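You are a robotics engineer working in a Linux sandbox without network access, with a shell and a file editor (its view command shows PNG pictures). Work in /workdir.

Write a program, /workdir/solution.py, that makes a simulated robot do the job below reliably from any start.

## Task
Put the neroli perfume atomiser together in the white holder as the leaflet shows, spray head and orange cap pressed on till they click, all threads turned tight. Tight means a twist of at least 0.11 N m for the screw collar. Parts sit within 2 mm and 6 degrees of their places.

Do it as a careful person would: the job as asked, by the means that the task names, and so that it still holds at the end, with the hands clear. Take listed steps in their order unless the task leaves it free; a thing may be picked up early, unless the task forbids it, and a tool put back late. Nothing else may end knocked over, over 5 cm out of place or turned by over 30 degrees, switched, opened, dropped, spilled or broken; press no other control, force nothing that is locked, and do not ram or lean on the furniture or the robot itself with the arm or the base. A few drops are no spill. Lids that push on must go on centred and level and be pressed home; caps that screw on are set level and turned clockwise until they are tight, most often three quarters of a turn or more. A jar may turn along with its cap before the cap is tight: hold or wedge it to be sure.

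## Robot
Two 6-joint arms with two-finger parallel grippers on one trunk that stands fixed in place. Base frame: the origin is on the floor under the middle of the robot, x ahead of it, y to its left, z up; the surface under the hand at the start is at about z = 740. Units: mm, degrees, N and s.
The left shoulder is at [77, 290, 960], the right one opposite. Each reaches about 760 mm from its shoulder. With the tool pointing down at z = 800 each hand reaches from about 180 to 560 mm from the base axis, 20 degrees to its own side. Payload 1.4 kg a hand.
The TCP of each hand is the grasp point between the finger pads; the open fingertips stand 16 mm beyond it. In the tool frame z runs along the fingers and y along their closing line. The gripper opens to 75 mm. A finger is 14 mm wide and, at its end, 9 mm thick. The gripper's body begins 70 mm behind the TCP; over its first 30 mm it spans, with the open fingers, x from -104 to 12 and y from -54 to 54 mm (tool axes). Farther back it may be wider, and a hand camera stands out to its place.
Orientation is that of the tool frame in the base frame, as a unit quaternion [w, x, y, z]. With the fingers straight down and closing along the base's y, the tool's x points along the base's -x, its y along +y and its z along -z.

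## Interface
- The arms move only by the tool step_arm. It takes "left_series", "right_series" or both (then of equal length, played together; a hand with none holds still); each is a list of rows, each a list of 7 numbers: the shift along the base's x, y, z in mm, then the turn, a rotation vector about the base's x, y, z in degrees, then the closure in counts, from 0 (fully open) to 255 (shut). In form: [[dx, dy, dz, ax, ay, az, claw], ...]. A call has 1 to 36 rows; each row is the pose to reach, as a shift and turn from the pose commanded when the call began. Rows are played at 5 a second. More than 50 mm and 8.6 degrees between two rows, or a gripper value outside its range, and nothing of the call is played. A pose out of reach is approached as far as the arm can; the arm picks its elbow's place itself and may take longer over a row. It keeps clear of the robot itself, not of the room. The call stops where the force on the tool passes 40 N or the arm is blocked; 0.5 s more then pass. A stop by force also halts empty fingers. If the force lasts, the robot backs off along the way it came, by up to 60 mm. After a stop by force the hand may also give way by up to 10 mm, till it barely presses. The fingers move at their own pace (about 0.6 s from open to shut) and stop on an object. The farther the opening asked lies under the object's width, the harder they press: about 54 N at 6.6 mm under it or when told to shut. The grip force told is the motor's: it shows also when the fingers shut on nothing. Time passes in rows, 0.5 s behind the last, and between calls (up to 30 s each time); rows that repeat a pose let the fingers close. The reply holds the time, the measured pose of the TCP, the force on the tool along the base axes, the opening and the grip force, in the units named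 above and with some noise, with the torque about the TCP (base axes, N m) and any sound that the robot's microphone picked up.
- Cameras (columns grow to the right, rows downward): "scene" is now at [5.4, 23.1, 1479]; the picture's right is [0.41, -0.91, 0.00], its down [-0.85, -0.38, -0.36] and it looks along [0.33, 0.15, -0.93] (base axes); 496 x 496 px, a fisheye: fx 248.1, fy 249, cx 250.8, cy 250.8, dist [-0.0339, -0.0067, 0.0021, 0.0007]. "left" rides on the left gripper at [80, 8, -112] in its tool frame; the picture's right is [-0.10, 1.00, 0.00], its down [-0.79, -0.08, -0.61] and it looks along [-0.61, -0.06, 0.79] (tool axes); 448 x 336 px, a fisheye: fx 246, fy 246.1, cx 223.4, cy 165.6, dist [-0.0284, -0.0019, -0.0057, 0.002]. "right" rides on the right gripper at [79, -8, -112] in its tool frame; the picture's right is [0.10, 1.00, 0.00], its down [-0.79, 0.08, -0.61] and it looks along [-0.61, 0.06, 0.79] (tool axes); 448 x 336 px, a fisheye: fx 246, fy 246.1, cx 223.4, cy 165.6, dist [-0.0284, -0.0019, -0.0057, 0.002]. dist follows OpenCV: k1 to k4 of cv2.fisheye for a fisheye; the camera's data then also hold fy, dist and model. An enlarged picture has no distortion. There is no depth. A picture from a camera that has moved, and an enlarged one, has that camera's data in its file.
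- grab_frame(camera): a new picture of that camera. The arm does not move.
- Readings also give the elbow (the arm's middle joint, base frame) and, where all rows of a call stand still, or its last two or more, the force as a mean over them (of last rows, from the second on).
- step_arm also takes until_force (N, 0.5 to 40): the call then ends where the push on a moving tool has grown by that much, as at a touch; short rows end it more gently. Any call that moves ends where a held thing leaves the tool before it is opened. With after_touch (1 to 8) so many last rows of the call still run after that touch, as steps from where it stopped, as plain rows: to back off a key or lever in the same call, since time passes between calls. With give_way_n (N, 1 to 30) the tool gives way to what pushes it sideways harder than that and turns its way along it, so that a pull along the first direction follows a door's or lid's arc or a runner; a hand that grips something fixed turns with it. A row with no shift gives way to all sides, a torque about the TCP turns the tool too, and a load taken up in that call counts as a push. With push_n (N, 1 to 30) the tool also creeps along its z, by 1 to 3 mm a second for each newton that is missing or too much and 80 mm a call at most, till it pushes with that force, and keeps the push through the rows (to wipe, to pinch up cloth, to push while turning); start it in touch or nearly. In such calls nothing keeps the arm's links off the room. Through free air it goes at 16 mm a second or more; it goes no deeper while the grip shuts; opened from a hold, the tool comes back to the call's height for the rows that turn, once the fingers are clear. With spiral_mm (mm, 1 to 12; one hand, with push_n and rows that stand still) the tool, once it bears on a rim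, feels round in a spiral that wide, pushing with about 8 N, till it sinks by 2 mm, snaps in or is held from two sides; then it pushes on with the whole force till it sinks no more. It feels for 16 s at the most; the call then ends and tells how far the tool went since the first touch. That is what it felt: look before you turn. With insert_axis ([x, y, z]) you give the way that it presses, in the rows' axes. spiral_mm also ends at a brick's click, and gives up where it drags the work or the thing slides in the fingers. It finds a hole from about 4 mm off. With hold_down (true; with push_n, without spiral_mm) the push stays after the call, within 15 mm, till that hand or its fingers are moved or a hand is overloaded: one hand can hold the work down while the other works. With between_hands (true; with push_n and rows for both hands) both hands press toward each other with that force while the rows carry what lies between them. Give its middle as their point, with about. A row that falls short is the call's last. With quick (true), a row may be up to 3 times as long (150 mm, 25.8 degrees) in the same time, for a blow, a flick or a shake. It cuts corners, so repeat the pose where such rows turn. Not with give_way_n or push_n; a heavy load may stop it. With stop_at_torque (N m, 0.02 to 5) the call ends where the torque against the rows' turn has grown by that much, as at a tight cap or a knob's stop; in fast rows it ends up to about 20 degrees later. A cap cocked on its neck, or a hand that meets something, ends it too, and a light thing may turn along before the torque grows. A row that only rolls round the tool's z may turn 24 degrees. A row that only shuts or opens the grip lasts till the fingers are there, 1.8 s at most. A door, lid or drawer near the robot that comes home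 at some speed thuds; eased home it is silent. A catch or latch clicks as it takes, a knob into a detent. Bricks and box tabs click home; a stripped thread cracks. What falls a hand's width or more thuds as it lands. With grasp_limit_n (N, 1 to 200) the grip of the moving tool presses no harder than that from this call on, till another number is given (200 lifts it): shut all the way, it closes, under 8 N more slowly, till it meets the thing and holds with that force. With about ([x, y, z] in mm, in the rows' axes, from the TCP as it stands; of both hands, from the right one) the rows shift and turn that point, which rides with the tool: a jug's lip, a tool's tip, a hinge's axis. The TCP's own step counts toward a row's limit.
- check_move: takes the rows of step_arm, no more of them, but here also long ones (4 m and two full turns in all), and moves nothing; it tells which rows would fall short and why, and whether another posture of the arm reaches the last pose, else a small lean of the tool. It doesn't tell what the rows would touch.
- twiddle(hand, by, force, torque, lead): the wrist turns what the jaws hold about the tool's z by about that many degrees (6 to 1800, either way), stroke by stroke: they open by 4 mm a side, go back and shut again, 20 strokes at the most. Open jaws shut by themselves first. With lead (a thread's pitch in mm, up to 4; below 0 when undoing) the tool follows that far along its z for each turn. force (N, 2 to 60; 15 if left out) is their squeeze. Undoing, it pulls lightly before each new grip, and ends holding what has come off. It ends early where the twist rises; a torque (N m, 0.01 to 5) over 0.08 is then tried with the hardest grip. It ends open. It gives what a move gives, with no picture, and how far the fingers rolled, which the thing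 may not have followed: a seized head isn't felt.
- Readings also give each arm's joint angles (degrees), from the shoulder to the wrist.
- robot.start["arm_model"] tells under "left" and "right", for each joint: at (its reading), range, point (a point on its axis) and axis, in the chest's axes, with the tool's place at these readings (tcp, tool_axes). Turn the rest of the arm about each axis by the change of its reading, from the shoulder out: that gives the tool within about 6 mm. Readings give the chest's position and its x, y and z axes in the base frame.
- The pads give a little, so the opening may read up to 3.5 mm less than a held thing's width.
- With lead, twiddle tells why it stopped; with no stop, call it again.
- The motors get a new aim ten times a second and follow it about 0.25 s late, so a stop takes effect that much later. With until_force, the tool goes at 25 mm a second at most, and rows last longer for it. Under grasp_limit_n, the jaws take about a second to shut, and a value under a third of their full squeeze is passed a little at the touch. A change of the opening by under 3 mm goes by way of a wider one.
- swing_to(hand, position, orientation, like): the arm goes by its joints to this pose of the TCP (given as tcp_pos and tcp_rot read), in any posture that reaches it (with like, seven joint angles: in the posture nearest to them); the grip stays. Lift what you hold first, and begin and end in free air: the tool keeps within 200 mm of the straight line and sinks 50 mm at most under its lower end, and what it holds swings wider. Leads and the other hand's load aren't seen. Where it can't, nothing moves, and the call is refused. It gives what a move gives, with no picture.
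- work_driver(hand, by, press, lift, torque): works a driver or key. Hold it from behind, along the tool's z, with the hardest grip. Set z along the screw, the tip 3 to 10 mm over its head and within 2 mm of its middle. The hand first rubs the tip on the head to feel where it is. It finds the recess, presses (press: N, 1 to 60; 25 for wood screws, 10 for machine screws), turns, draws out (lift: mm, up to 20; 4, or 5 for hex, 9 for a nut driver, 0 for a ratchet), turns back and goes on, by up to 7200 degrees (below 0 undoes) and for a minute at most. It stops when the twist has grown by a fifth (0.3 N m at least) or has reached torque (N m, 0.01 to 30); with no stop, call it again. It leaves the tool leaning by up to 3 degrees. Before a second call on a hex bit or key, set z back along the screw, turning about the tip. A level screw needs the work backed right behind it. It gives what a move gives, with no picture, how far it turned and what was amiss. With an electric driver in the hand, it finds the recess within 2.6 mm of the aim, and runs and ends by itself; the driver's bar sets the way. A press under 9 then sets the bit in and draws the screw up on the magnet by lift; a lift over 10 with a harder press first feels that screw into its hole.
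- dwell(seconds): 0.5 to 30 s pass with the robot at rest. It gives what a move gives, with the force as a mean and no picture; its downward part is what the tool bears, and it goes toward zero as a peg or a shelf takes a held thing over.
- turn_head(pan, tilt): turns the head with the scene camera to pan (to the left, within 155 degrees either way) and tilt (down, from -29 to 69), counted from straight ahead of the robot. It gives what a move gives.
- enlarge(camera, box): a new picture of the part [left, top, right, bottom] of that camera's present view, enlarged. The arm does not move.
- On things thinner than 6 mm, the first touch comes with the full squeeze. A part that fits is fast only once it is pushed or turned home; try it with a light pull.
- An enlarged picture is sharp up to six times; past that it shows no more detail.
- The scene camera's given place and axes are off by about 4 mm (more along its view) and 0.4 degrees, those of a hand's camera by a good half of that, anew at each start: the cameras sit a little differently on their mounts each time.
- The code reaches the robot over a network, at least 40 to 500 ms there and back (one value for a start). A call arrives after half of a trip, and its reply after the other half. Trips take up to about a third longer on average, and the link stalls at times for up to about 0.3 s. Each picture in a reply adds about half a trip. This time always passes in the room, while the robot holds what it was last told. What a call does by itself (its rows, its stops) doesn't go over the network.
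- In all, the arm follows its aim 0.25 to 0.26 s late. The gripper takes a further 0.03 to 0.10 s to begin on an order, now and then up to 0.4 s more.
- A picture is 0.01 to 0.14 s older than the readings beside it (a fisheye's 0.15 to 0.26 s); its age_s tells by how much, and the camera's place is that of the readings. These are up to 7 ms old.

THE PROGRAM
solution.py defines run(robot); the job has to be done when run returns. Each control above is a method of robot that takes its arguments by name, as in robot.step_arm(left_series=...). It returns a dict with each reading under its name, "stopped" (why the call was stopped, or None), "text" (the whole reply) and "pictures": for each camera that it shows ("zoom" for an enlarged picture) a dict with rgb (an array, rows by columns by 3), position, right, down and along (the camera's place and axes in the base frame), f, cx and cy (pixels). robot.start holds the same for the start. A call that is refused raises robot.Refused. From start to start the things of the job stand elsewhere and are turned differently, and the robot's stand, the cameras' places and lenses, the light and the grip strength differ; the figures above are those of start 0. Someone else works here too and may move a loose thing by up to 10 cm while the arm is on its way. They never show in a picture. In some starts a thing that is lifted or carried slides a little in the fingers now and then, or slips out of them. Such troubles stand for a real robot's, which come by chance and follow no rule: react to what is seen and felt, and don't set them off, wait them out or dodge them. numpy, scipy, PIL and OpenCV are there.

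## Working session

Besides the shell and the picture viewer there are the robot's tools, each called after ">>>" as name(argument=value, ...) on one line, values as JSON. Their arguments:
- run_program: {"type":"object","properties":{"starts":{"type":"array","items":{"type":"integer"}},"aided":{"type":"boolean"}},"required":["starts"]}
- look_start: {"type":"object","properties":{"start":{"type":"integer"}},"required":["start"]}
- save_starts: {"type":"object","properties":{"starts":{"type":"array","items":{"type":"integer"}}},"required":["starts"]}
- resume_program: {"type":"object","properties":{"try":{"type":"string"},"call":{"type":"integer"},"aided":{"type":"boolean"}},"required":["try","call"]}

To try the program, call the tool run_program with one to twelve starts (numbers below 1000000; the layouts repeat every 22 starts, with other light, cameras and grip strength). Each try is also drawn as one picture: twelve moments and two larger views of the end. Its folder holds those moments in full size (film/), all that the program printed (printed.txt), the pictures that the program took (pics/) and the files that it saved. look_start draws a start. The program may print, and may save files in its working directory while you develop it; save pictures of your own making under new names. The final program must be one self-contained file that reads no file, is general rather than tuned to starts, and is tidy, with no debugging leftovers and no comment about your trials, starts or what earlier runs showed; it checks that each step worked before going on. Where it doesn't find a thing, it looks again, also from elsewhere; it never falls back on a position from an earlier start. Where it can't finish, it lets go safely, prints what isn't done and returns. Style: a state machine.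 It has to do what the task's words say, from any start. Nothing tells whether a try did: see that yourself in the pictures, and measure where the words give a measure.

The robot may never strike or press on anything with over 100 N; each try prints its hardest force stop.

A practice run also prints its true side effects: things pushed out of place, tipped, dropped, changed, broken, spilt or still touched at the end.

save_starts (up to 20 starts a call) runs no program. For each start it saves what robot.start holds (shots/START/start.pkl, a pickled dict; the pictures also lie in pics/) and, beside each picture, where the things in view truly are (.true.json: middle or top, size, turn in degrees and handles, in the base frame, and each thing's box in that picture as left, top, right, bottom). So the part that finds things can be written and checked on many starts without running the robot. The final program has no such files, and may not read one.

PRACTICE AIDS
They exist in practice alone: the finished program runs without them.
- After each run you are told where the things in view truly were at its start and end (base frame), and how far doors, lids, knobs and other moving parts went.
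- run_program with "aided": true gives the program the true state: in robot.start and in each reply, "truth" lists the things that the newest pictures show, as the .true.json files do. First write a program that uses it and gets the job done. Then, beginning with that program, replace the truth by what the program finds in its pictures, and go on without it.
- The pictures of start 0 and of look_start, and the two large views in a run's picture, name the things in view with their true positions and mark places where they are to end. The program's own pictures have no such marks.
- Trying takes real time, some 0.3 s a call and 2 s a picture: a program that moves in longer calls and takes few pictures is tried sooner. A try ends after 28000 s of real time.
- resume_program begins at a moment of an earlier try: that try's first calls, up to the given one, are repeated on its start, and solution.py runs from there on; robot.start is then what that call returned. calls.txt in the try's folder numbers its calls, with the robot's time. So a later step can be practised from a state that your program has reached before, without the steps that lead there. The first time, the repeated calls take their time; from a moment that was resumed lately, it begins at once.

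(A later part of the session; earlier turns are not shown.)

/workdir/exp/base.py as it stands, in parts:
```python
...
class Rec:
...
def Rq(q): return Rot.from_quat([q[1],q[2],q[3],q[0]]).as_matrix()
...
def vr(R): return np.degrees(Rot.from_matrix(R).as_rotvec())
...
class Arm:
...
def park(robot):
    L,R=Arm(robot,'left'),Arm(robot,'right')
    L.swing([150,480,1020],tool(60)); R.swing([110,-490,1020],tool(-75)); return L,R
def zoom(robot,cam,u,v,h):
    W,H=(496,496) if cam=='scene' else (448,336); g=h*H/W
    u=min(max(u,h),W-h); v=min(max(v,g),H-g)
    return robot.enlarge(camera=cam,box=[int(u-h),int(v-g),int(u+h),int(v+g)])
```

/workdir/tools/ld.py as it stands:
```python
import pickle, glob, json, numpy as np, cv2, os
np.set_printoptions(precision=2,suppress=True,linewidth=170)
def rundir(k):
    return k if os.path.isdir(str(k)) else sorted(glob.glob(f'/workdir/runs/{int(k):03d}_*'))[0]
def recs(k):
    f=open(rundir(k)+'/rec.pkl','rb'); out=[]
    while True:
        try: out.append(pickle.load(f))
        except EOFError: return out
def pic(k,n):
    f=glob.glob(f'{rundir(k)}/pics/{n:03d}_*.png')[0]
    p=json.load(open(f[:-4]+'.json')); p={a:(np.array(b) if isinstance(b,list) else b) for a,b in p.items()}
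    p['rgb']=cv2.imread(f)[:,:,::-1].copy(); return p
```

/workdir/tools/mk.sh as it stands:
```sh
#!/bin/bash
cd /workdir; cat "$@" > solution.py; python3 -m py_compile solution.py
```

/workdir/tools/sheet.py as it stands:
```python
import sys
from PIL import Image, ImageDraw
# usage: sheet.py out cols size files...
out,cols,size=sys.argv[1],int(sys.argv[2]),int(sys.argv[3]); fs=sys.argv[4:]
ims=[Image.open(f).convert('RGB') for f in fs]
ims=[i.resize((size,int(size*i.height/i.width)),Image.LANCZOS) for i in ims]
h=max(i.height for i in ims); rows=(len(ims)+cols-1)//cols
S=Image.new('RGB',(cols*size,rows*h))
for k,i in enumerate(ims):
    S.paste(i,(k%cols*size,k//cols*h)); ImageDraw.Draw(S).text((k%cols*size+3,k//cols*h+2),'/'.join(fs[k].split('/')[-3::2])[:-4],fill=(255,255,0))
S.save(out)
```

View /tmp/a.png

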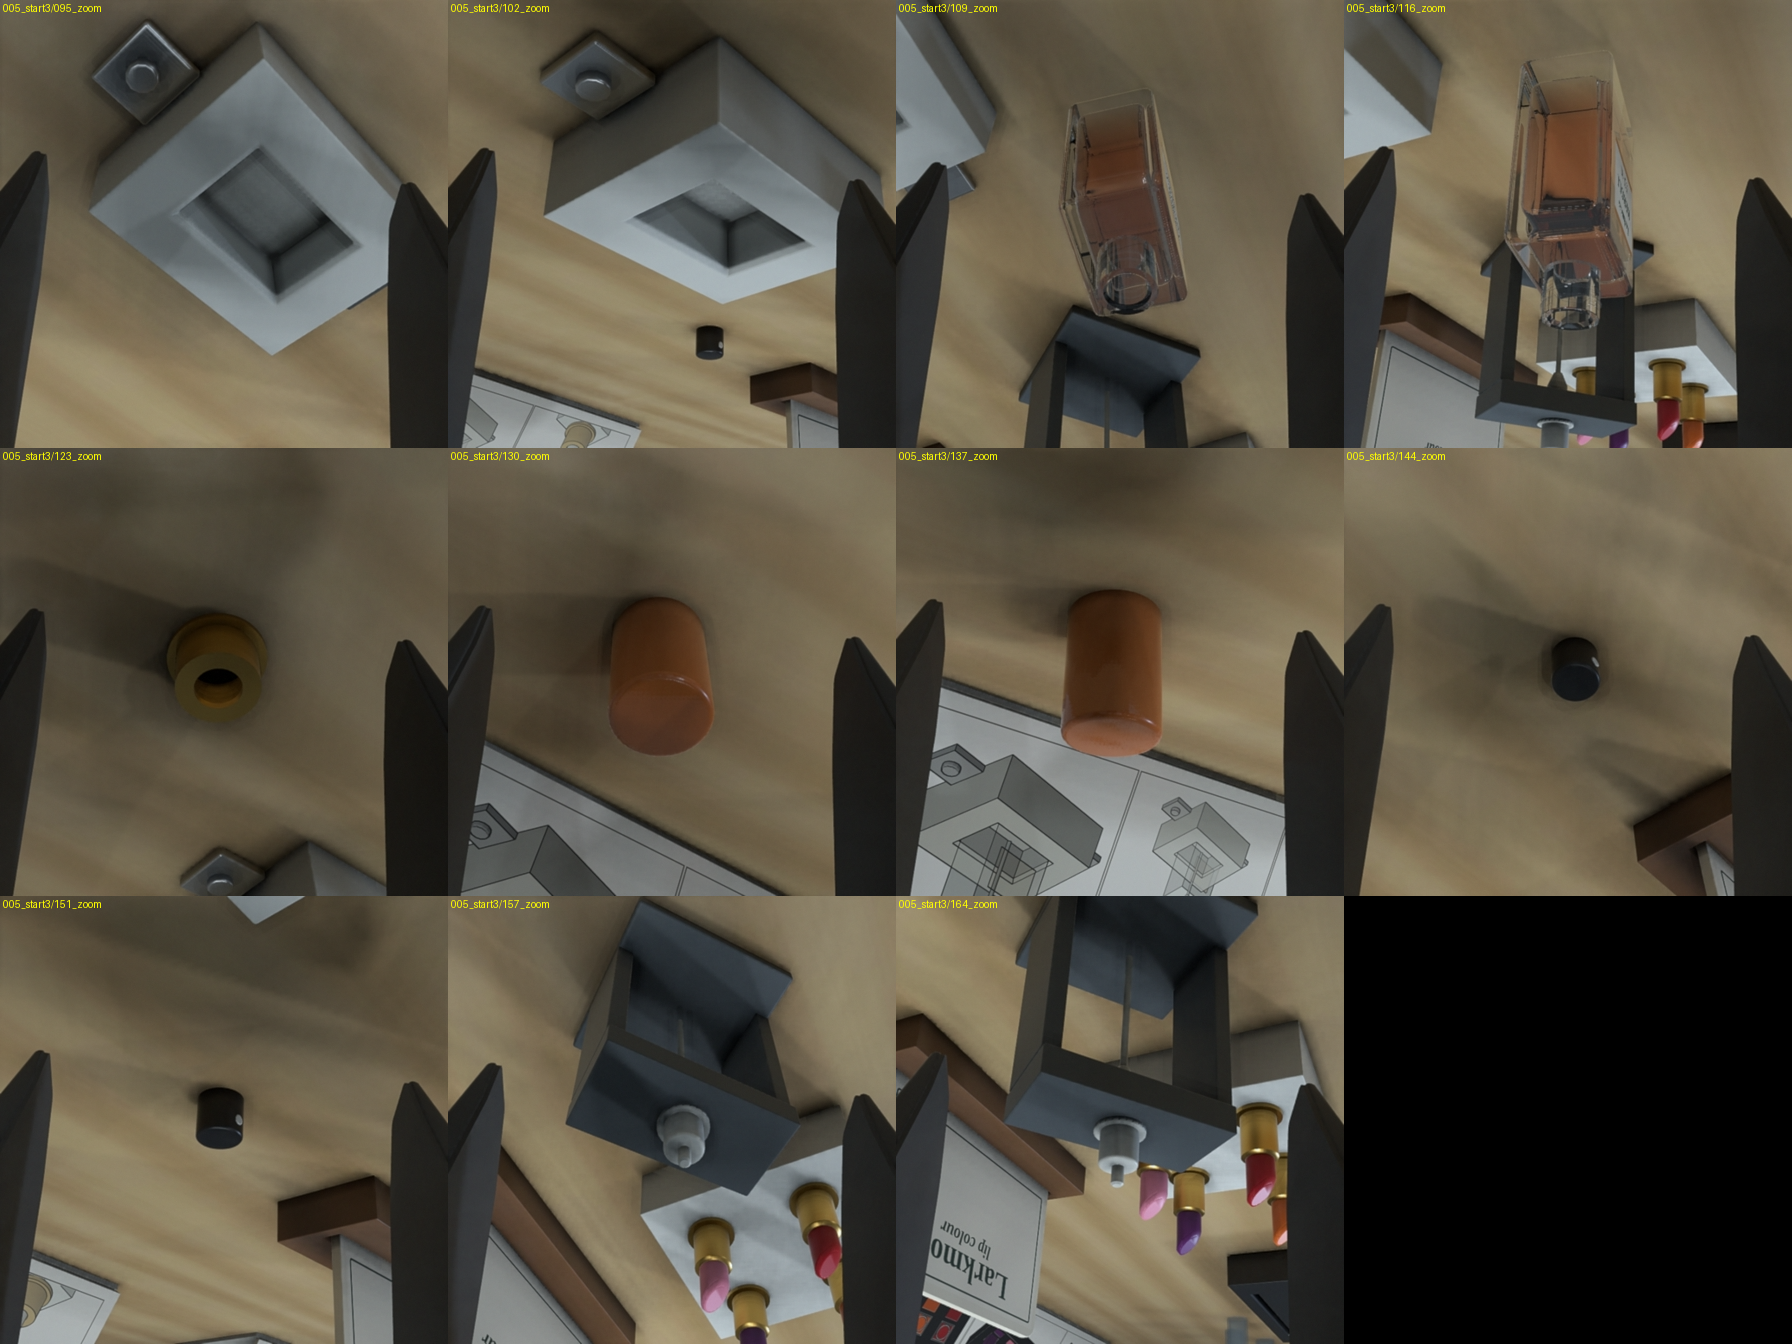

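```bash
cd /workdir; echo $PYTHONPATH; cat > tools/py <<'E'
#!/bin/bash
PYTHONPATH=$PYTHONPATH:/workdir/tools:/workdir/exp:/workdir/src:/workdir exec python3 "$@"
E
chmod +x tools/py; tools/py - <<'E'
from ld import *; from base import *
R=recs(5); c=np.zeros(3);a=np.zeros(3)
p0=None
for r in R:
    if r['name']=='swing_to': p0=np.array(r['r']['right_tcp_pos']);R0=Rq(r['r']['right_tcp_rot']); print(r['kw']['position'],p0)
    if r['tag']=='steps':
        w=np.array(r['kw']['right_series'][-1]); c+=w[:3];a+=w[3:6]
        print(c,a,np.array(r['r']['right_tcp_pos'])-p0,vr(Rq(r['r']['right_tcp_rot'])@R0.T),r['r']['right_contact_force'])
print([ (r['n'],r['r']['truth']) for r in R if 'truth' in r['r']][-1][1][:2])
E
which gcc g++ cc; python3 -c "import numba" ; python3 -c "import matplotlib; print('mpl')"
```

```text
[150.0, 480.0, 1020.0] [ 315.9 -447.7  963.2]
[110.0, -490.0, 1020.0] [ 110.8 -492.  1019.7]
[370.0, -320.0, 880.0] [ 371.9 -320.3  882. ]
[1. 0. 0.] [0. 0. 0.] [-0.6  0.9 -1.2] [0.12 0.11 0.  ] [-1.5, -0.3, -0.5]
[2. 0. 0.] [0. 0. 0.] [-0.1  1.8 -1.7] [0.12 0.22 0.  ] [-2.2, 0.0, -0.4]
[3. 0. 0.] [0. 0. 0.] [ 0.7  0.9 -1. ] [ 0.12  0.22 -0.11] [-0.5, -0.6, 0.8]
[4. 0. 0.] [0. 0. 0.] [ 1.4  1.3 -1.7] [ 0.12  0.22 -0.11] [0.1, -0.7, 0.7]
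[6. 0. 0.] [0. 0. 0.] [ 4.   1.  -2.2] [ 0.13  0.34 -0.11] [-0.7, 0.3, -0.1]
[8. 0. 0.] [0. 0. 0.] [ 5.   0.9 -1.6] [ 0.12  0.22 -0.11] [-1.8, -0.4, -0.1]
[7. 0. 0.] [0. 0. 0.] [ 5.2  0.6 -1.5] [ 0.12  0.11 -0.23] [-0.4, -1.2, -0.6]
[6. 0. 0.] [0. 0. 0.] [ 5.1 -0.4 -1.8] [ 0.13  0.22 -0.34] [0.9, 0.0, 0.5]
[5. 0. 0.] [0. 0. 0.] [ 4.4  0.7 -1.9] [ 0.13  0.34 -0.23] [0.5, 0.1, 0.2]
[4. 0. 0.] [0. 0. 0.] [ 2.4  0.9 -3.1] [ 0.14  0.68 -0.11] [0.5, 0.1, 0.0]
[2. 0. 0.] [0. 0. 0.] [-0.3  0.8 -3.3] [ 0.15  0.8  -0.23] [1.3, 0.4, 0.1]
[0. 0. 0.] [0. 0. 0.] [-1.9  2.  -3.5] [ 0.15  0.8  -0.11] [1.8, -1.4, -0.3]
[-2.  0.  0.] [0. 0. 0.] [-3.6  1.3 -2.8] [ 0.15  0.8  -0.11] [0.4, -0.5, 0.1]
[8. 0. 0.] [0. 0. 0.] [ 5.9  0.4 -1.7] [ 0.01  0.23 -0.23] [-1.2, 0.8, -0.3]
[-2.  0.  0.] [0. 0. 0.] [-4.6  0.9 -4.1] [ 0.15  0.91 -0.23] [1.3, 0.1, -1.1]
[-2.  1.  0.] [0. 0. 0.] [-4.7  0.7 -4.2] [ 0.15  0.91 -0.23] [0.9, -0.6, -0.1]
[-2.  2.  0.] [0. 0. 0.] [-4.7  1.8 -3.5] [ 0.15  0.91 -0.23] [0.4, 0.1, -0.4]
[-2.  3.  0.] [0. 0. 0.] [-4.5  3.3 -3.4] [ 0.15  0.91 -0.23] [-0.5, -0.4, -0.1]
[-2.  4.  0.] [0. 0. 0.] [-4.5  3.3 -3.4] [ 0.15  0.91 -0.23] [-0.5, -0.3, 0.0]
[-2.  6.  0.] [0. 0. 0.] [-4.4  6.2 -3.2] [ 0.26  0.79 -0.23] [1.4, -0.7, -0.6]
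[-2.  8.  0.] [0. 0. 0.] [-4.7  8.4 -3.4] [ 0.27  0.91 -0.23] [0.7, 0.0, -0.7]
[-2.  7.  0.] [0. 0. 0.] [-4.7  7.8 -3.5] [ 0.26  0.79 -0.23] [0.3, -0.1, 0.0]
[-2.  6.  0.] [0. 0. 0.] [-4.8  7.1 -3.2] [ 0.16  0.91 -0.34] [-0.4, -0.6, 0.4]
[-2.  5.  0.] [0. 0. 0.] [-4.7  6.9 -3.1] [ 0.16  0.91 -0.34] [0.2, 1.2, 0.3]
[-2.  4.  0.] [0. 0. 0.] [-4.9  6.3 -3.1] [ 0.16  0.91 -0.34] [-0.2, 0.5, -0.6]
[-2.  2.  0.] [0. 0. 0.] [-4.8  4.1 -3.3] [ 0.15  0.8  -0.34] [1.2, 0.1, 1.1]
[-2.  0.  0.] [0. 0. 0.] [-4.8  1.8 -3.4] [ 0.15  0.8  -0.34] [-0.1, -1.3, 0.1]
[-2. -2.  0.] [0. 0. 0.] [-4.6  0.3 -3. ] [ 0.15  0.8  -0.34] [-1.0, 0.1, -0.7]
[-2.  8.  0.] [0. 0. 0.] [-4.4  8.7 -2.8] [ 0.15  0.8  -0.23] [-0.1, -0.1, 0.2]
[-2. -2.  0.] [0. 0. 0.] [-4.2 -0.3 -2.9] [ 0.14  0.68 -0.23] [0.7, -0.3, 0.1]
[-2. -2.  1.] [0. 0. 0.] [-4.7 -0.2 -2.4] [ 0.15  0.8  -0.23] [-0.7, -0.1, -0.1]
[-2. -2.  2.] [0. 0. 0.] [-4.4 -0.8 -2. ] [ 0.15  0.8  -0.23] [0.9, 0.5, 0.2]
[-2. -2.  3.] [0. 0. 0.] [-4.8 -0.7 -1.6] [ 0.15  0.8  -0.23] [-0.4, 0.3, -0.8]
[-2. -2.  4.] [0. 0. 0.] [-3.6 -0.5  0.4] [ 0.14  0.68 -0.23] [-0.4, 0.9, -1.0]
[-2. -2.  6.] [0. 0. 0.] [-4.2 -0.3  1.3] [ 0.15  0.91 -0.23] [1.3, -0.5, -1.2]
[-2. -2.  8.] [0. 0. 0.] [-5.4  0.1  3.7] [ 0.15  0.91 -0.23] [0.4, 0.5, 0.4]
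[-2. -2.  7.] [0. 0. 0.] [-5.1 -0.7  3.7] [ 0.15  0.8  -0.23] [0.5, 0.6, -1.3]
[-2. -2.  6.] [0. 0. 0.] [-5.1 -0.1  3.8] [ 0.15  0.8  -0.11] [0.0, 0.0, 0.5]
[-2. -2.  5.] [0. 0. 0.] [-4.8 -0.1  3.4] [ 0.14  0.68 -0.11] [-1.1, 0.4, -0.2]
[-2. -2.  4.] [0. 0. 0.] [-3.9 -0.7  2.4] [ 0.14  0.57 -0.23] [-0.5, 1.7, 0.3]
[-2. -2.  2.] [0. 0. 0.] [-3.6 -1.2  1.9] [ 0.13  0.22 -0.23] [1.4, -0.1, -0.4]
[-2. -2.  0.] [0. 0. 0.] [-2.7 -1.2  0.3] [ 0.12  0.11 -0.11] [-0.6, 0.8, 1.3]
[-2. -2. -2.] [0. 0. 0.] [-2.8 -0.7 -0.9] [ 0.13  0.22 -0.23] [-0.9, -0.2, 0.1]
[-2. -2.  8.] [0. 0. 0.] [-4.7  0.1  2.9] [ 0.16  1.03 -0.11] [1.1, -0.9, -0.7]
[-2. -2. -2.] [0. 0. 0.] [-3.6 -0.8 -2.6] [ 0.13  0.34 -0.23] [0.5, 0.5, 0.8]
[-2. -2. -2.] [0.5 0.  0. ] [-3.8 -0.7 -2.6] [ 0.24  0.22 -0.11] [0.2, 0.6, 0.6]
[-2. -2. -2.] [1. 0. 0.] [-3.8 -0.6 -3.3] [ 0.71  0.54 -0.22] [-1.9, 0.2, 0.1]
[-2. -2. -2.] [2. 0. 0.] [-3.7 -0.3 -3.3] [ 1.74  0.39 -0.22] [0.7, 0.2, 0.3]
[-2. -2. -2.] [1.5 0.  0. ] [-4.5 -1.8 -3.4] [ 1.18  0.64 -0.22] [0.3, -0.5, -1.6]
[-2. -2. -2.] [1. 0. 0.] [-4.  -2.  -3.9] [ 1.28  0.52 -0.22] [-0.3, 0.6, -0.1]
[-2. -2. -2.] [0. 0. 0.] [-3.9 -2.7 -3.9] [ 0.37  0.67 -0.23] [1.0, -0.1, -0.1]
[-2. -2. -2.] [-1.  0.  0.] [-3.9 -2.8 -4.8] [-0.77  0.72 -0.12] [0.4, 0.1, -0.2]
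[-2. -2. -2.] [2. 0. 0.] [-4.1 -1.  -4.8] [ 1.86  0.61 -0.33] [0.9, 0.5, 0.1]
[-2. -2. -2.] [0. 0. 0.] [-4.3 -2.7 -4.9] [ 0.04  0.8  -0.34] [0.6, 1.3, 0.3]
[-2. -2. -2.] [0.  0.5 0. ] [-4.2 -2.1 -3.6] [-0.19  0.93 -0.34] [-0.4, 0.0, -1.3]
[-2. -2. -2.] [0. 1. 0.] [-3.  -2.1 -3.6] [-0.17  1.5  -0.23] [-0.7, 0.2, -0.1]
[-2. -2. -2.] [0. 2. 0.] [-3.5 -2.2 -3.4] [ 0.1   2.4  -0.34] [-0.5, 0.6, -1.1]
[-2. -2. -2.] [0.  1.5 0. ] [-3.2 -2.5 -3.4] [-0.02  2.29 -0.23] [-0.7, 0.2, 0.1]
[-2. -2. -2.] [0. 1. 0.] [-2.5 -2.1 -3.9] [-0.15  1.96 -0.34] [0.1, 0.0, 0.6]
[-2. -2. -2.] [0. 0. 0.] [-4.  -2.4 -4.7] [ 0.05  1.03 -0.34] [0.4, -1.0, 0.0]
[-2. -2. -2.] [ 0. -1.  0.] [-4.  -2.5 -4.3] [ 0.    0.   -0.34] [2.7, 0.6, -0.7]
[-2. -2. -2.] [0. 2. 0.] [-4.  -2.1 -2.9] [-0.13  2.41 -0.34] [-0.7, -0.1, -1.4]
[-2. -2. -2.] [0. 0. 0.] [-3.9 -1.8 -5.4] [ 0.05  1.15 -0.23] [1.4, 0.0, -0.5]
[-2. -2. -2.] [0.  0.  0.5] [-3.6 -1.1 -5.8] [-0.18  1.04 -0.11] [0.3, -0.8, -0.1]
[-2. -2. -2.] [0. 0. 1.] [-4.8 -1.5 -4.5] [-0.08  0.81  0.57] [0.7, 0.3, -0.7]
[-2. -2. -2.] [0. 0. 2.] [-5.  -1.6 -4.5] [-0.09  0.81  1.26] [0.0, 0.1, -0.2]
[-2. -2. -2.] [0.  0.  1.5] [-5.2 -1.7 -4.5] [-0.08  0.92  1.38] [0.6, -0.1, 0.0]
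[-2. -2. -2.] [0. 0. 1.] [-4.7 -2.4 -4.3] [-0.09  0.81  0.8 ] [0.0, -0.2, -0.7]
[-2. -2. -2.] [0. 0. 0.] [-4.7 -1.5 -4.2] [-0.09  0.69  0.  ] [-0.7, 0.3, -0.8]
[-2. -2. -2.] [ 0.  0. -1.] [-4.6 -1.6 -4.3] [-0.08  0.69 -1.03] [0.0, -0.4, 0.0]
[-2. -2. -2.] [0. 0. 2.] [-4.7 -1.6 -4.2] [-0.09  0.69  1.26] [-0.4, -0.3, -0.3]
[-2. -2. -2.] [0. 0. 0.] [-4.7 -1.3 -4.2] [-0.09  0.69  0.11] [-0.2, -0.2, 0.2]
[{'name': 'neroli flask', 'centre': [424.0, -215.0, 780.0], 'size': [44.0, 30.0, 81.0], 'yaw': -147.0, 'tilt': 0, 'foot_top_z': [740.0, 821.0]}, {'name': 'spray pump', 'centre': [537.0, -181.0, 797.0], 'size': [16.0, 16.0, 88.0], 'yaw': -96.0, 'tilt': 0, 'foot_top_z': [753.0, 841.0]}]which: no gcc in (/usr/local/sbin:/usr/local/bin:/usr/sbin:/usr/bin:/sbin:/bin)
which: no g++ in (/usr/local/sbin:/usr/local/bin:/usr/sbin:/usr/bin:/sbin:/bin)
which: no cc in (/usr/local/sbin:/usr/local/bin:/usr/sbin:/usr/bin:/sbin:/bin)
Traceback (most recent call last):
  File "<string>", line 1, in <module>
    import numba
ModuleNotFoundError: No module named 'numba'
Traceback (most recent call last):
  File "<string>", line 1, in <module>
    import matplotlib; print('mpl')
    ^^^^^^^^^^^^^^^^^
ModuleNotFoundError: No module named 'matplotlib'
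```

```bash
cd /workdir; tools/py - <<'E'
import pickle,numpy as np,cv2
S=np.zeros((4*300,5*300,3),np.uint8)
for s in range(20):
    im=pickle.load(open(f'shots/{s}/start.pkl','rb'))['pictures']['scene']['rgb']
    S[s//5*300:s//5*300+300,s%5*300:s%5*300+300]=cv2.resize(im[60:420,70:430],(300,300),interpolation=cv2.INTER_AREA)
cv2.imwrite('/tmp/a.png',S[:,:,::-1])
E
```

```text
(no output)
```

View /tmp/a.png

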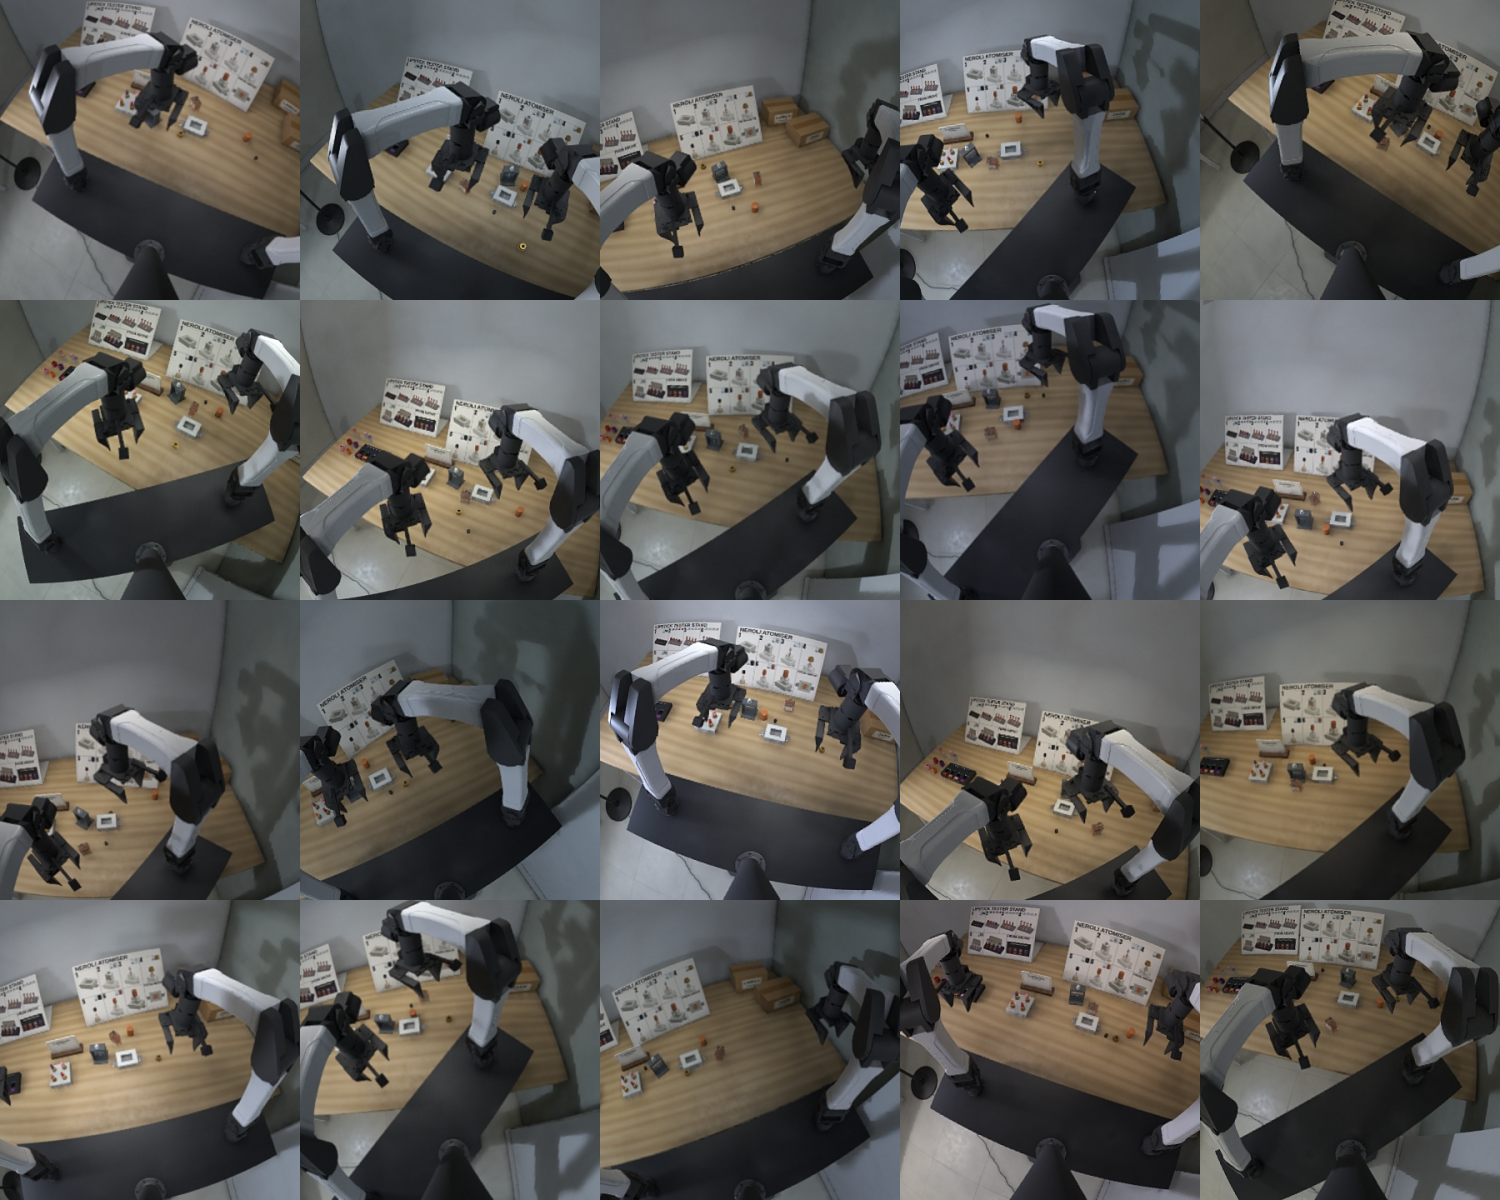

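```bash
cd /workdir; tools/py - <<'E'
from ld import *
def crop(n,u,v,h,size=480):
    im=pic(5,n)['rgb'][max(0,v-h):v+h,max(0,u-h):u+h]
    im=(255*(im/255.)**0.7).astype(np.uint8)
    return cv2.resize(im,(size,size),interpolation=cv2.INTER_CUBIC)[::-1,::-1]
a=np.vstack([np.hstack([crop(116,225,190,150),crop(109,230,205,130),crop(164,222,245,60)]),np.hstack([crop(123,216,220,70),crop(151,220,222,45),crop(95,265,225,110)])])
cv2.imwrite('/tmp/a.png',a[:,:,::-1])
print({k:v for k,v in pic(5,116).items() if k!='rgb'})
E
```

```text
{'position': array([ 249.9, -269.4,  895.8]), 'right': array([-0.31,  0.95, -0.04]), 'down': array([0.43, 0.18, 0.89]), 'along': array([ 0.85,  0.26, -0.46]), 'f': 689.4, 'cx': 221.9, 'cy': 257.9, 'age_s': 0.212}
```

View /tmp/a.png

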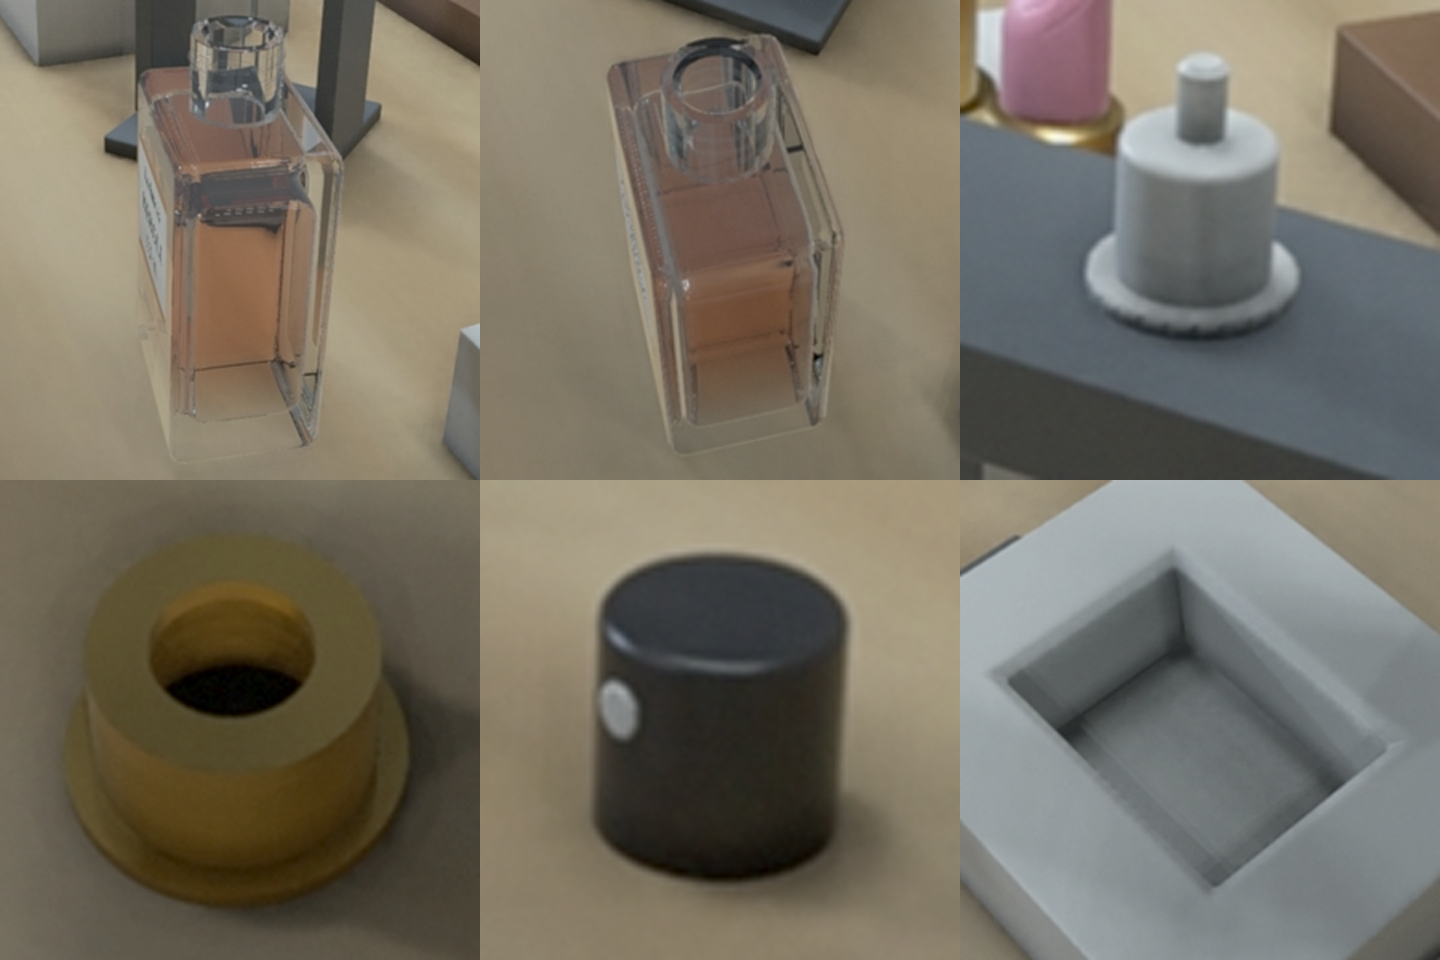

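```bash
cd /workdir; cat > src/a_geom.py <<'E'
import cv2
import numpy as np
from scipy.ndimage import maximum_filter, uniform_filter1d
from scipy.optimize import least_squares
from scipy.spatial.transform import Rotation

# ---------------------------------------------------------------- geometry

X, Y, Z = np.eye(3)
TABLE_Z = 740.0


def unit(v):
    v = np.asarray(v, float)
    return v / np.linalg.norm(v, axis=-1, keepdims=True)


def turn(vector):
    """Rotation matrix of a rotation vector in degrees."""
    return Rotation.from_rotvec(np.radians(vector)).as_matrix()


def turn_vector(matrix):
    return np.degrees(Rotation.from_matrix(matrix[:3, :3]).as_rotvec())


def turn_between(a, b):
    """The shortest rotation that takes direction a to direction b."""
    a, b = unit(a), unit(b)
    axis = np.cross(a, b)
    size = np.linalg.norm(axis)
    return np.eye(3) if size < 1e-9 else turn(axis / size * np.degrees(np.arctan2(size, a @ b)))


def angle_between(a, b):
    return np.degrees(np.arccos(np.clip(unit(a) @ unit(b), -1, 1)))


def wrap(angle, period=360.0):
    return (angle + period / 2) % period - period / 2


def pose(place=(0, 0, 0), rotation=None):
    result = np.eye(4)
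    result[:3, 3] = place
    if rotation is not None:
        result[:3, :3] = rotation[:3, :3]
    return result


def upright(place, yaw=0.0):
    return pose(place, turn(Z * yaw))


def heading(vector):
    return np.degrees(np.arctan2(vector[1], vector[0]))


def inverse(frame):
    return pose(-frame[:3, :3].T @ frame[:3, 3], frame[:3, :3].T)


def carry(frame, points):
    return np.asarray(points, float) @ frame[:3, :3].T + frame[:3, 3]


def twist(six):
    """The pose made of a shift (mm) and a rotation vector (degrees)."""
    return pose(six[:3], turn(six[3:]))


def twist_of(frame):
    return np.r_[frame[:3, 3], turn_vector(frame)]


def about(point, rotation):
    point = np.asarray(point, float)
    return pose(point - rotation @ point, rotation)


E
cat > src/b_vision.py <<'E'
# ---------------------------------------------------------------- pictures and edge fitting

class Picture:
    """A picture with its camera. Points are given in the camera's frame."""

    def __init__(self, data):
        self.rgb = np.asarray(data["rgb"]).astype(np.float32)
        self.height, self.width = self.rgb.shape[:2]
        axes = np.array([data["right"], data["down"], data["along"]], float).T
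        self.pose = pose(data["position"], Rotation.from_matrix(axes).as_matrix())
        self.focal = np.array([data["f"], data.get("fy", data["f"])], float)
        self.centre = np.array([data["cx"], data["cy"]], float)
        self.dist = np.array(data["dist"], float) if data.get("model") == "fisheye" else None
        self.smooth = cv2.GaussianBlur(self.rgb, (0, 0), 0.8)
        self.level = cv2.GaussianBlur(self.rgb, (0, 0), 3.0) + 14.0

    def project(self, points):
        points = np.asarray(points, float)
        if self.dist is None:
            flat = points[..., :2] / np.maximum(points[..., 2:], 1e-3)
        else:
            radius = np.maximum(np.linalg.norm(points[..., :2], axis=-1, keepdims=True), 1e-9)
            angle = np.arctan2(radius, points[..., 2:])
            flat = points[..., :2] / radius * angle * np.polyval(np.r_[self.dist[::-1], 1], angle ** 2)
        return flat * self.focal + self.centre

    def rays(self, pixels):
        """Directions through pixels of an enlarged (undistorted) picture."""
        flat = (np.asarray(pixels, float) - self.centre) / self.focal
        return unit(np.concatenate([flat, np.ones_like(flat[..., :1])], axis=-1))

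    def holds(self, pixels, margin=3):
        return ((pixels >= margin) & (pixels <= np.array([self.width, self.height]) - 1 - margin)).all(axis=-1)

    def pixels_of(self, base_points):
        return self.project(carry(inverse(self.pose), base_points))

    def on_level(self, pixels, z):
        """Where the rays through these pixels meet the height z, in the base frame."""
        rays = self.rays(pixels) @ self.pose[:3, :3].T
        return self.pose[:3, 3] + rays * (z - self.pose[2, 3]) / rays[..., 2:]

    @staticmethod
    def sample(image, pixels):
        pixels = np.asarray(pixels, np.float32)
        return cv2.remap(image, pixels[..., 0], pixels[..., 1], cv2.INTER_LINEAR, borderMode=cv2.BORDER_REPLICATE)


class Shape:
    """A rigid thing as straight edges, rings and round walls about its z axis, with solids that hide edges."""

    def __init__(self, lines=(), rings=(), walls=(), boxes=(), drums=(), hulls=()):
        self.lines = [(np.array(a, float), np.array(b, float)) for a, b in lines]
        self.rings, self.walls, self.drums = list(rings), list(walls), list(drums)
        self.hulls = list(hulls)
        for low, high in boxes:
            self.hulls.append(np.c_[np.r_[np.eye(3), -np.eye(3)], np.r_[-np.array(high), low]])

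    def edges(self, eye, step):
        """Points, directions and edge numbers of all edges, seen from the eye."""
        lines = list(self.lines)
        reach = np.hypot(eye[0], eye[1])
        for low, high, radius in self.walls:
            if reach > radius:
                for side in (-1, 1):
                    angle = np.arctan2(eye[1], eye[0]) + side * np.arccos(radius / reach)
                    foot = radius * np.array([np.cos(angle), np.sin(angle), 0])
                    ends = (foot + low * Z, foot + high * Z)
                    lines.append(ends[::-side])
        points, directions = [], []
        for a, b in lines:
            count = max(2, int(np.linalg.norm(b - a) / step))
            points.append(a + np.outer((np.arange(count) + 0.5) / count, b - a))
            directions.append(np.tile(unit(b - a), (count, 1)))
        for height, radius in self.rings:
            angle = np.linspace(0, 2 * np.pi, max(12, int(2 * np.pi * radius / step)), endpoint=False)
            points.append(np.c_[radius * np.cos(angle), radius * np.sin(angle), np.full_like(angle, height)])
            directions.append(np.c_[-np.sin(angle), np.cos(angle), 0 * angle])
        numbers = np.concatenate([np.full(len(p), k) for k, p in enumerate(points)])
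        return np.concatenate(points), np.concatenate(directions), numbers

    def hides(self, eye, points, grow):
        """Which of the points lie behind this thing's solids, each grown by so many mm."""
        hidden = np.zeros(len(points), bool)
        way = points - eye + 1e-9
        for planes in self.hulls:
            speed = way @ planes[:, :3].T
            meet = (grow - planes[:, 3] - planes[:, :3] @ eye) / speed
            enter = np.where(speed < 0, meet, 0).max(axis=1)
            leave = np.where(speed > 0, meet, 1).min(axis=1)
            hidden |= np.maximum(enter, 0) < np.minimum(leave, 1)
        for low, high, radius in self.drums:
            a = (way[:, :2] ** 2).sum(axis=1)
            b = way[:, :2] @ eye[:2]
            root = np.sqrt(np.maximum(b * b - a * (eye[:2] @ eye[:2] - (radius + grow) ** 2), 0))
            ends = (np.array([[low - grow], [high + grow]]) - eye[2]) / way[:, 2]
            enter = np.maximum((-b - root) / a, ends.min(axis=0))
            leave = np.minimum((-b + root) / a, ends.max(axis=0))
            hidden |= np.maximum(enter, 0) < np.minimum(leave, 1)
        return hidden


def rectangle(half_x, half_y, z):
    corners = [(half_x, half_y, z), (-half_x, half_y, z), (-half_x, -half_y, z), (half_x, -half_y, z)]
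    return [(corners[k], corners[(k + 1) % 4]) for k in range(4)]


def posts(half_x, half_y, low, high):
    return [((x, y, low), (x, y, high)) for x in (-half_x, half_x) for y in (-half_y, half_y)]


def visible_edges(picture, shape, frame, blockers=(), spacing=3.0):
    """The shape's edge points that the picture shows, with their pixels, normals and edge numbers."""
    eye = inverse(frame)[:3, 3]
    points, directions, numbers = shape.edges(eye, spacing * np.linalg.norm(eye) / picture.focal[0])
    seen = carry(frame, points)
    pixels = picture.project(seen)
    along = picture.project(carry(frame, points + 0.05 * directions)) - pixels
    keep = picture.holds(pixels) & (seen[:, 2] > 10) & ~shape.hides(eye, points, -0.06)
    for other, other_frame, grow in blockers:
        back = inverse(other_frame)
        keep &= ~other.hides(back[:3, 3], carry(back, seen), grow)
    normals = unit(np.c_[along[:, 1], -along[:, 0]] + 1e-12)
    return points[keep], pixels[keep], normals[keep], numbers[keep]


def contrast(change):
    """Size of a relative change of colour; a change of hue counts more than one of shade."""
    shade = change.mean(axis=-1)
    return np.sqrt(shade ** 2 + 3.0 * ((change - shade[..., None]) ** 2).sum(axis=-1))


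def edge_profiles(picture, pixels, normals, numbers, reach):
    """Edge strength across each edge point, in steps of half a pixel, averaged along the edge."""
    offsets = np.arange(-2 * reach - 2, 2 * reach + 3) / 2
    grid = pixels[:, None] + normals[:, None] * offsets[None, :, None]
    colours = picture.sample(picture.smooth, grid)
    change = (colours[:, 2:] - colours[:, :-2]) / picture.sample(picture.level, grid)[:, 1:-1]
    runs = np.flatnonzero((np.diff(numbers) != 0) | (np.linalg.norm(np.diff(pixels, axis=0), axis=1) > 8)) + 1
    change = np.concatenate([uniform_filter1d(part, 3, axis=0, mode="nearest") for part in np.split(change, runs)])
    return offsets[1:-1], contrast(change)


def match_edges(picture, pixels, normals, numbers, reach):
    """Offset of the likeliest edge from each point, and a weight for it."""
    offsets, strength = edge_profiles(picture, pixels, normals, numbers, reach)
    before, middle, after = strength[:, :-2], strength[:, 1:-1], strength[:, 2:]
    worth = np.where((middle >= before) & (middle > after), middle / (middle + 0.05), 0)
    best = (worth * np.exp(-(offsets[1:-1] / (reach + 1)) ** 2)).argmax(axis=1)
    row = np.arange(len(best))
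    a, b, c = before[row, best], middle[row, best], after[row, best]
    fine = np.clip(0.5 * (c - a) / np.maximum(2 * b - a - c, 1e-6), -0.5, 0.5)
    weight = np.where(worth[row, best] > 0, b ** 2 / (b ** 2 + 0.025 ** 2), 0)
    return offsets[1:-1][best] + 0.5 * fine, weight


class Fit:
    """A shape's pose in a camera's frame, the share of its edges found there, and the pose's information."""

    def __init__(self, frame, support=0.0, count=0, information=None):
        self.frame, self.support, self.count, self.information = frame, support, count, information


def fit_shape(pictures, shape, frame, prior, blockers=(), reaches=(8, 5, 3, 2, 2)):
    """Fit a shape to the edges in pictures from one place; prior(frame) gives residuals in sigmas."""
    nudges = [twist(step) for step in np.eye(6) * 1e-3]
    result = Fit(frame)
    for reach in reaches:
        sets = []
        for picture in pictures:
            points, pixels, normals, numbers = visible_edges(picture, shape, frame, blockers)
            if len(points) > 3:
                offsets, weight = match_edges(picture, pixels, normals, numbers, reach)
                sets.append((picture, points, pixels + normals * offsets[:, None], normals, weight))
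        if not sets:
            return Fit(frame)
        found = np.concatenate([entry[4] for entry in sets])

        def misses(candidate):
            return np.concatenate([((picture.project(carry(candidate, points)) - targets) * normals).sum(axis=1)
                                   for picture, points, targets, normals, _ in sets])

        for _ in range(4):
            miss, pull = misses(frame), prior(frame)
            slope = np.array([misses(frame @ nudge) - miss for nudge in nudges]).T * 1e3
            pull_slope = np.array([prior(frame @ nudge) - pull for nudge in nudges]).T * 1e3
            weight = found / (1 + (miss / (0.3 * reach)) ** 2) ** 2 / 1.5 ** 2
            information = slope.T @ (slope * weight[:, None])
            step = np.linalg.solve(information + pull_slope.T @ pull_slope + 1e-6 * np.eye(6),
                                   -slope.T @ (weight * miss) - pull_slope.T @ pull)
            frame = frame @ twist(step)
        support = float((found * (np.abs(misses(frame)) < 1.0)).mean())
        result = Fit(frame, support, len(found), information)
    return result


def near(frame, sigmas):
    """A prior that keeps a pose near this one, with sigmas in its own axes (mm and degrees)."""
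    back = inverse(frame)
    return lambda candidate: twist_of(back @ candidate) / sigmas


E
cat > tools/viz.py <<'E'
import numpy as np, cv2
def load(*names):
    g={}
    for n in names: exec(compile(open('/workdir/src/'+n+'.py').read(),n,'exec'),g)
    return {k:v for k,v in g.items() if not k.startswith('__')}
def draw(G,P,items,blockers=(),scale=2,crop=None,size=None,text=None):
    im=(255*(P.rgb/255.)**0.7).astype(np.uint8)
    pts=[G['visible_edges'](P,sh,fr,blockers,spacing=4)[1] for sh,fr in items]
    x0=y0=0
    if crop is not None:
        a=np.concatenate(pts)
        if len(a):
            c=(a.min(0)+a.max(0))/2; h=int(min((a.max(0)-a.min(0)).max()/2+crop,min(im.shape[:2])//2))
            x0=int(np.clip(c[0]-h,0,im.shape[1]-2*h)); y0=int(np.clip(c[1]-h,0,im.shape[0]-2*h)); im=im[y0:y0+2*h,x0:x0+2*h]
    if size: scale=size/im.shape[1]
    im=cv2.resize(im,(int(round(im.shape[1]*scale)),int(round(im.shape[0]*scale))),interpolation=cv2.INTER_CUBIC)
    for k,p in enumerate(pts):
        for u,v in p: cv2.circle(im,(int(((u-x0+.5)*scale-.5)*16),int(((v-y0+.5)*scale-.5)*16)),12,[(0,255,0),(255,0,255),(0,255,255),(255,0,0)][k%4],-1,cv2.LINE_AA,4)
    if text: cv2.putText(im,text,(3,12),0,.4,(255,255,0),1,cv2.LINE_AA)
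    return im
def sheet(ims,cols,out='/tmp/a.png'):
    h=max(i.shape[0] for i in ims); w=max(i.shape[1] for i in ims)
    S=np.zeros(((len(ims)+cols-1)//cols*h,cols*w,3),np.uint8)
    for k,i in enumerate(ims): S[k//cols*h:k//cols*h+i.shape[0],k%cols*w:k%cols*w+i.shape[1]]=i
    cv2.imwrite(out,S[:,:,::-1])
E
tools/py - <<'E'
from ld import *; from viz import *
G=load('a_geom','b_vision'); globals().update(G)
P=Picture(pic(3,9))
c=np.array([[1392,396],[1679,396],[1681,601],[1381,601],[1450,446],[1614,446],[1613,548],[1446,548]],float); c[:,0]-=992; c=c/2-.25
for z in (764,766,768): print(P.on_level(c,z)[:,:2].ravel())
print(P.on_level(np.array([[1386-992,646],[1681-992,646],[1316-992,577],[1755-992,577]])/2-.25,740))
E
```

```text
[505.45  71.16 505.4  -12.85 436.92 -12.81 436.97  71.06 488.15  53.57 488.12   6.11 454.04   6.27 454.07  53.5 ]
[504.14  70.96 504.09 -12.82 435.8  -12.77 435.85  70.86 486.89  53.42 486.86   6.09 452.87   6.25 452.9   53.36]
[502.83  70.77 502.78 -12.78 434.68 -12.74 434.73  70.67 485.63  53.28 485.6    6.08 451.7    6.23 451.73  53.21]
[[435.76  71.25 740.  ]
 [435.71 -13.09 740.  ]
 [458.41  92.65 740.  ]
 [458.33 -34.78 740.  ]]
```

```bash
cd /workdir
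cat > exp/e2.py <<'E'
def aim(robot,P):
    pan=np.degrees(np.arctan2(P[1],P[0])); tilt=np.degrees(np.arctan2(1490-P[2],np.hypot(P[0],P[1])-25))
    robot.turn_head(pan=float(pan),tilt=float(min(tilt,69)))
def run(robot):
    robot=Rec(robot)
    robot.tag='fingers'
    robot.enlarge(camera='right',box=[110,90,320,300]); robot.enlarge(camera='left',box=[128,90,338,300])
    L,R=park(robot)
    T={}
    robot.tag='coarse'
    for pan in (40,0,-40):
        robot.turn_head(pan=pan,tilt=56)
        r=zoom(robot,'scene',250,250,85)
        for t in r['truth']+robot.start['truth']: T[t['name']]=t
    for n in ['neroli flask','spray pump','screw collar','spray head','perfume overcap']:
        if n not in T: continue
        robot.tag=n
        aim(robot,T[n]['centre']); zoom(robot,'scene',250,250,37)
E
tools/mk.sh exp/base.py exp/e2.py
```

```text
(no output)
```

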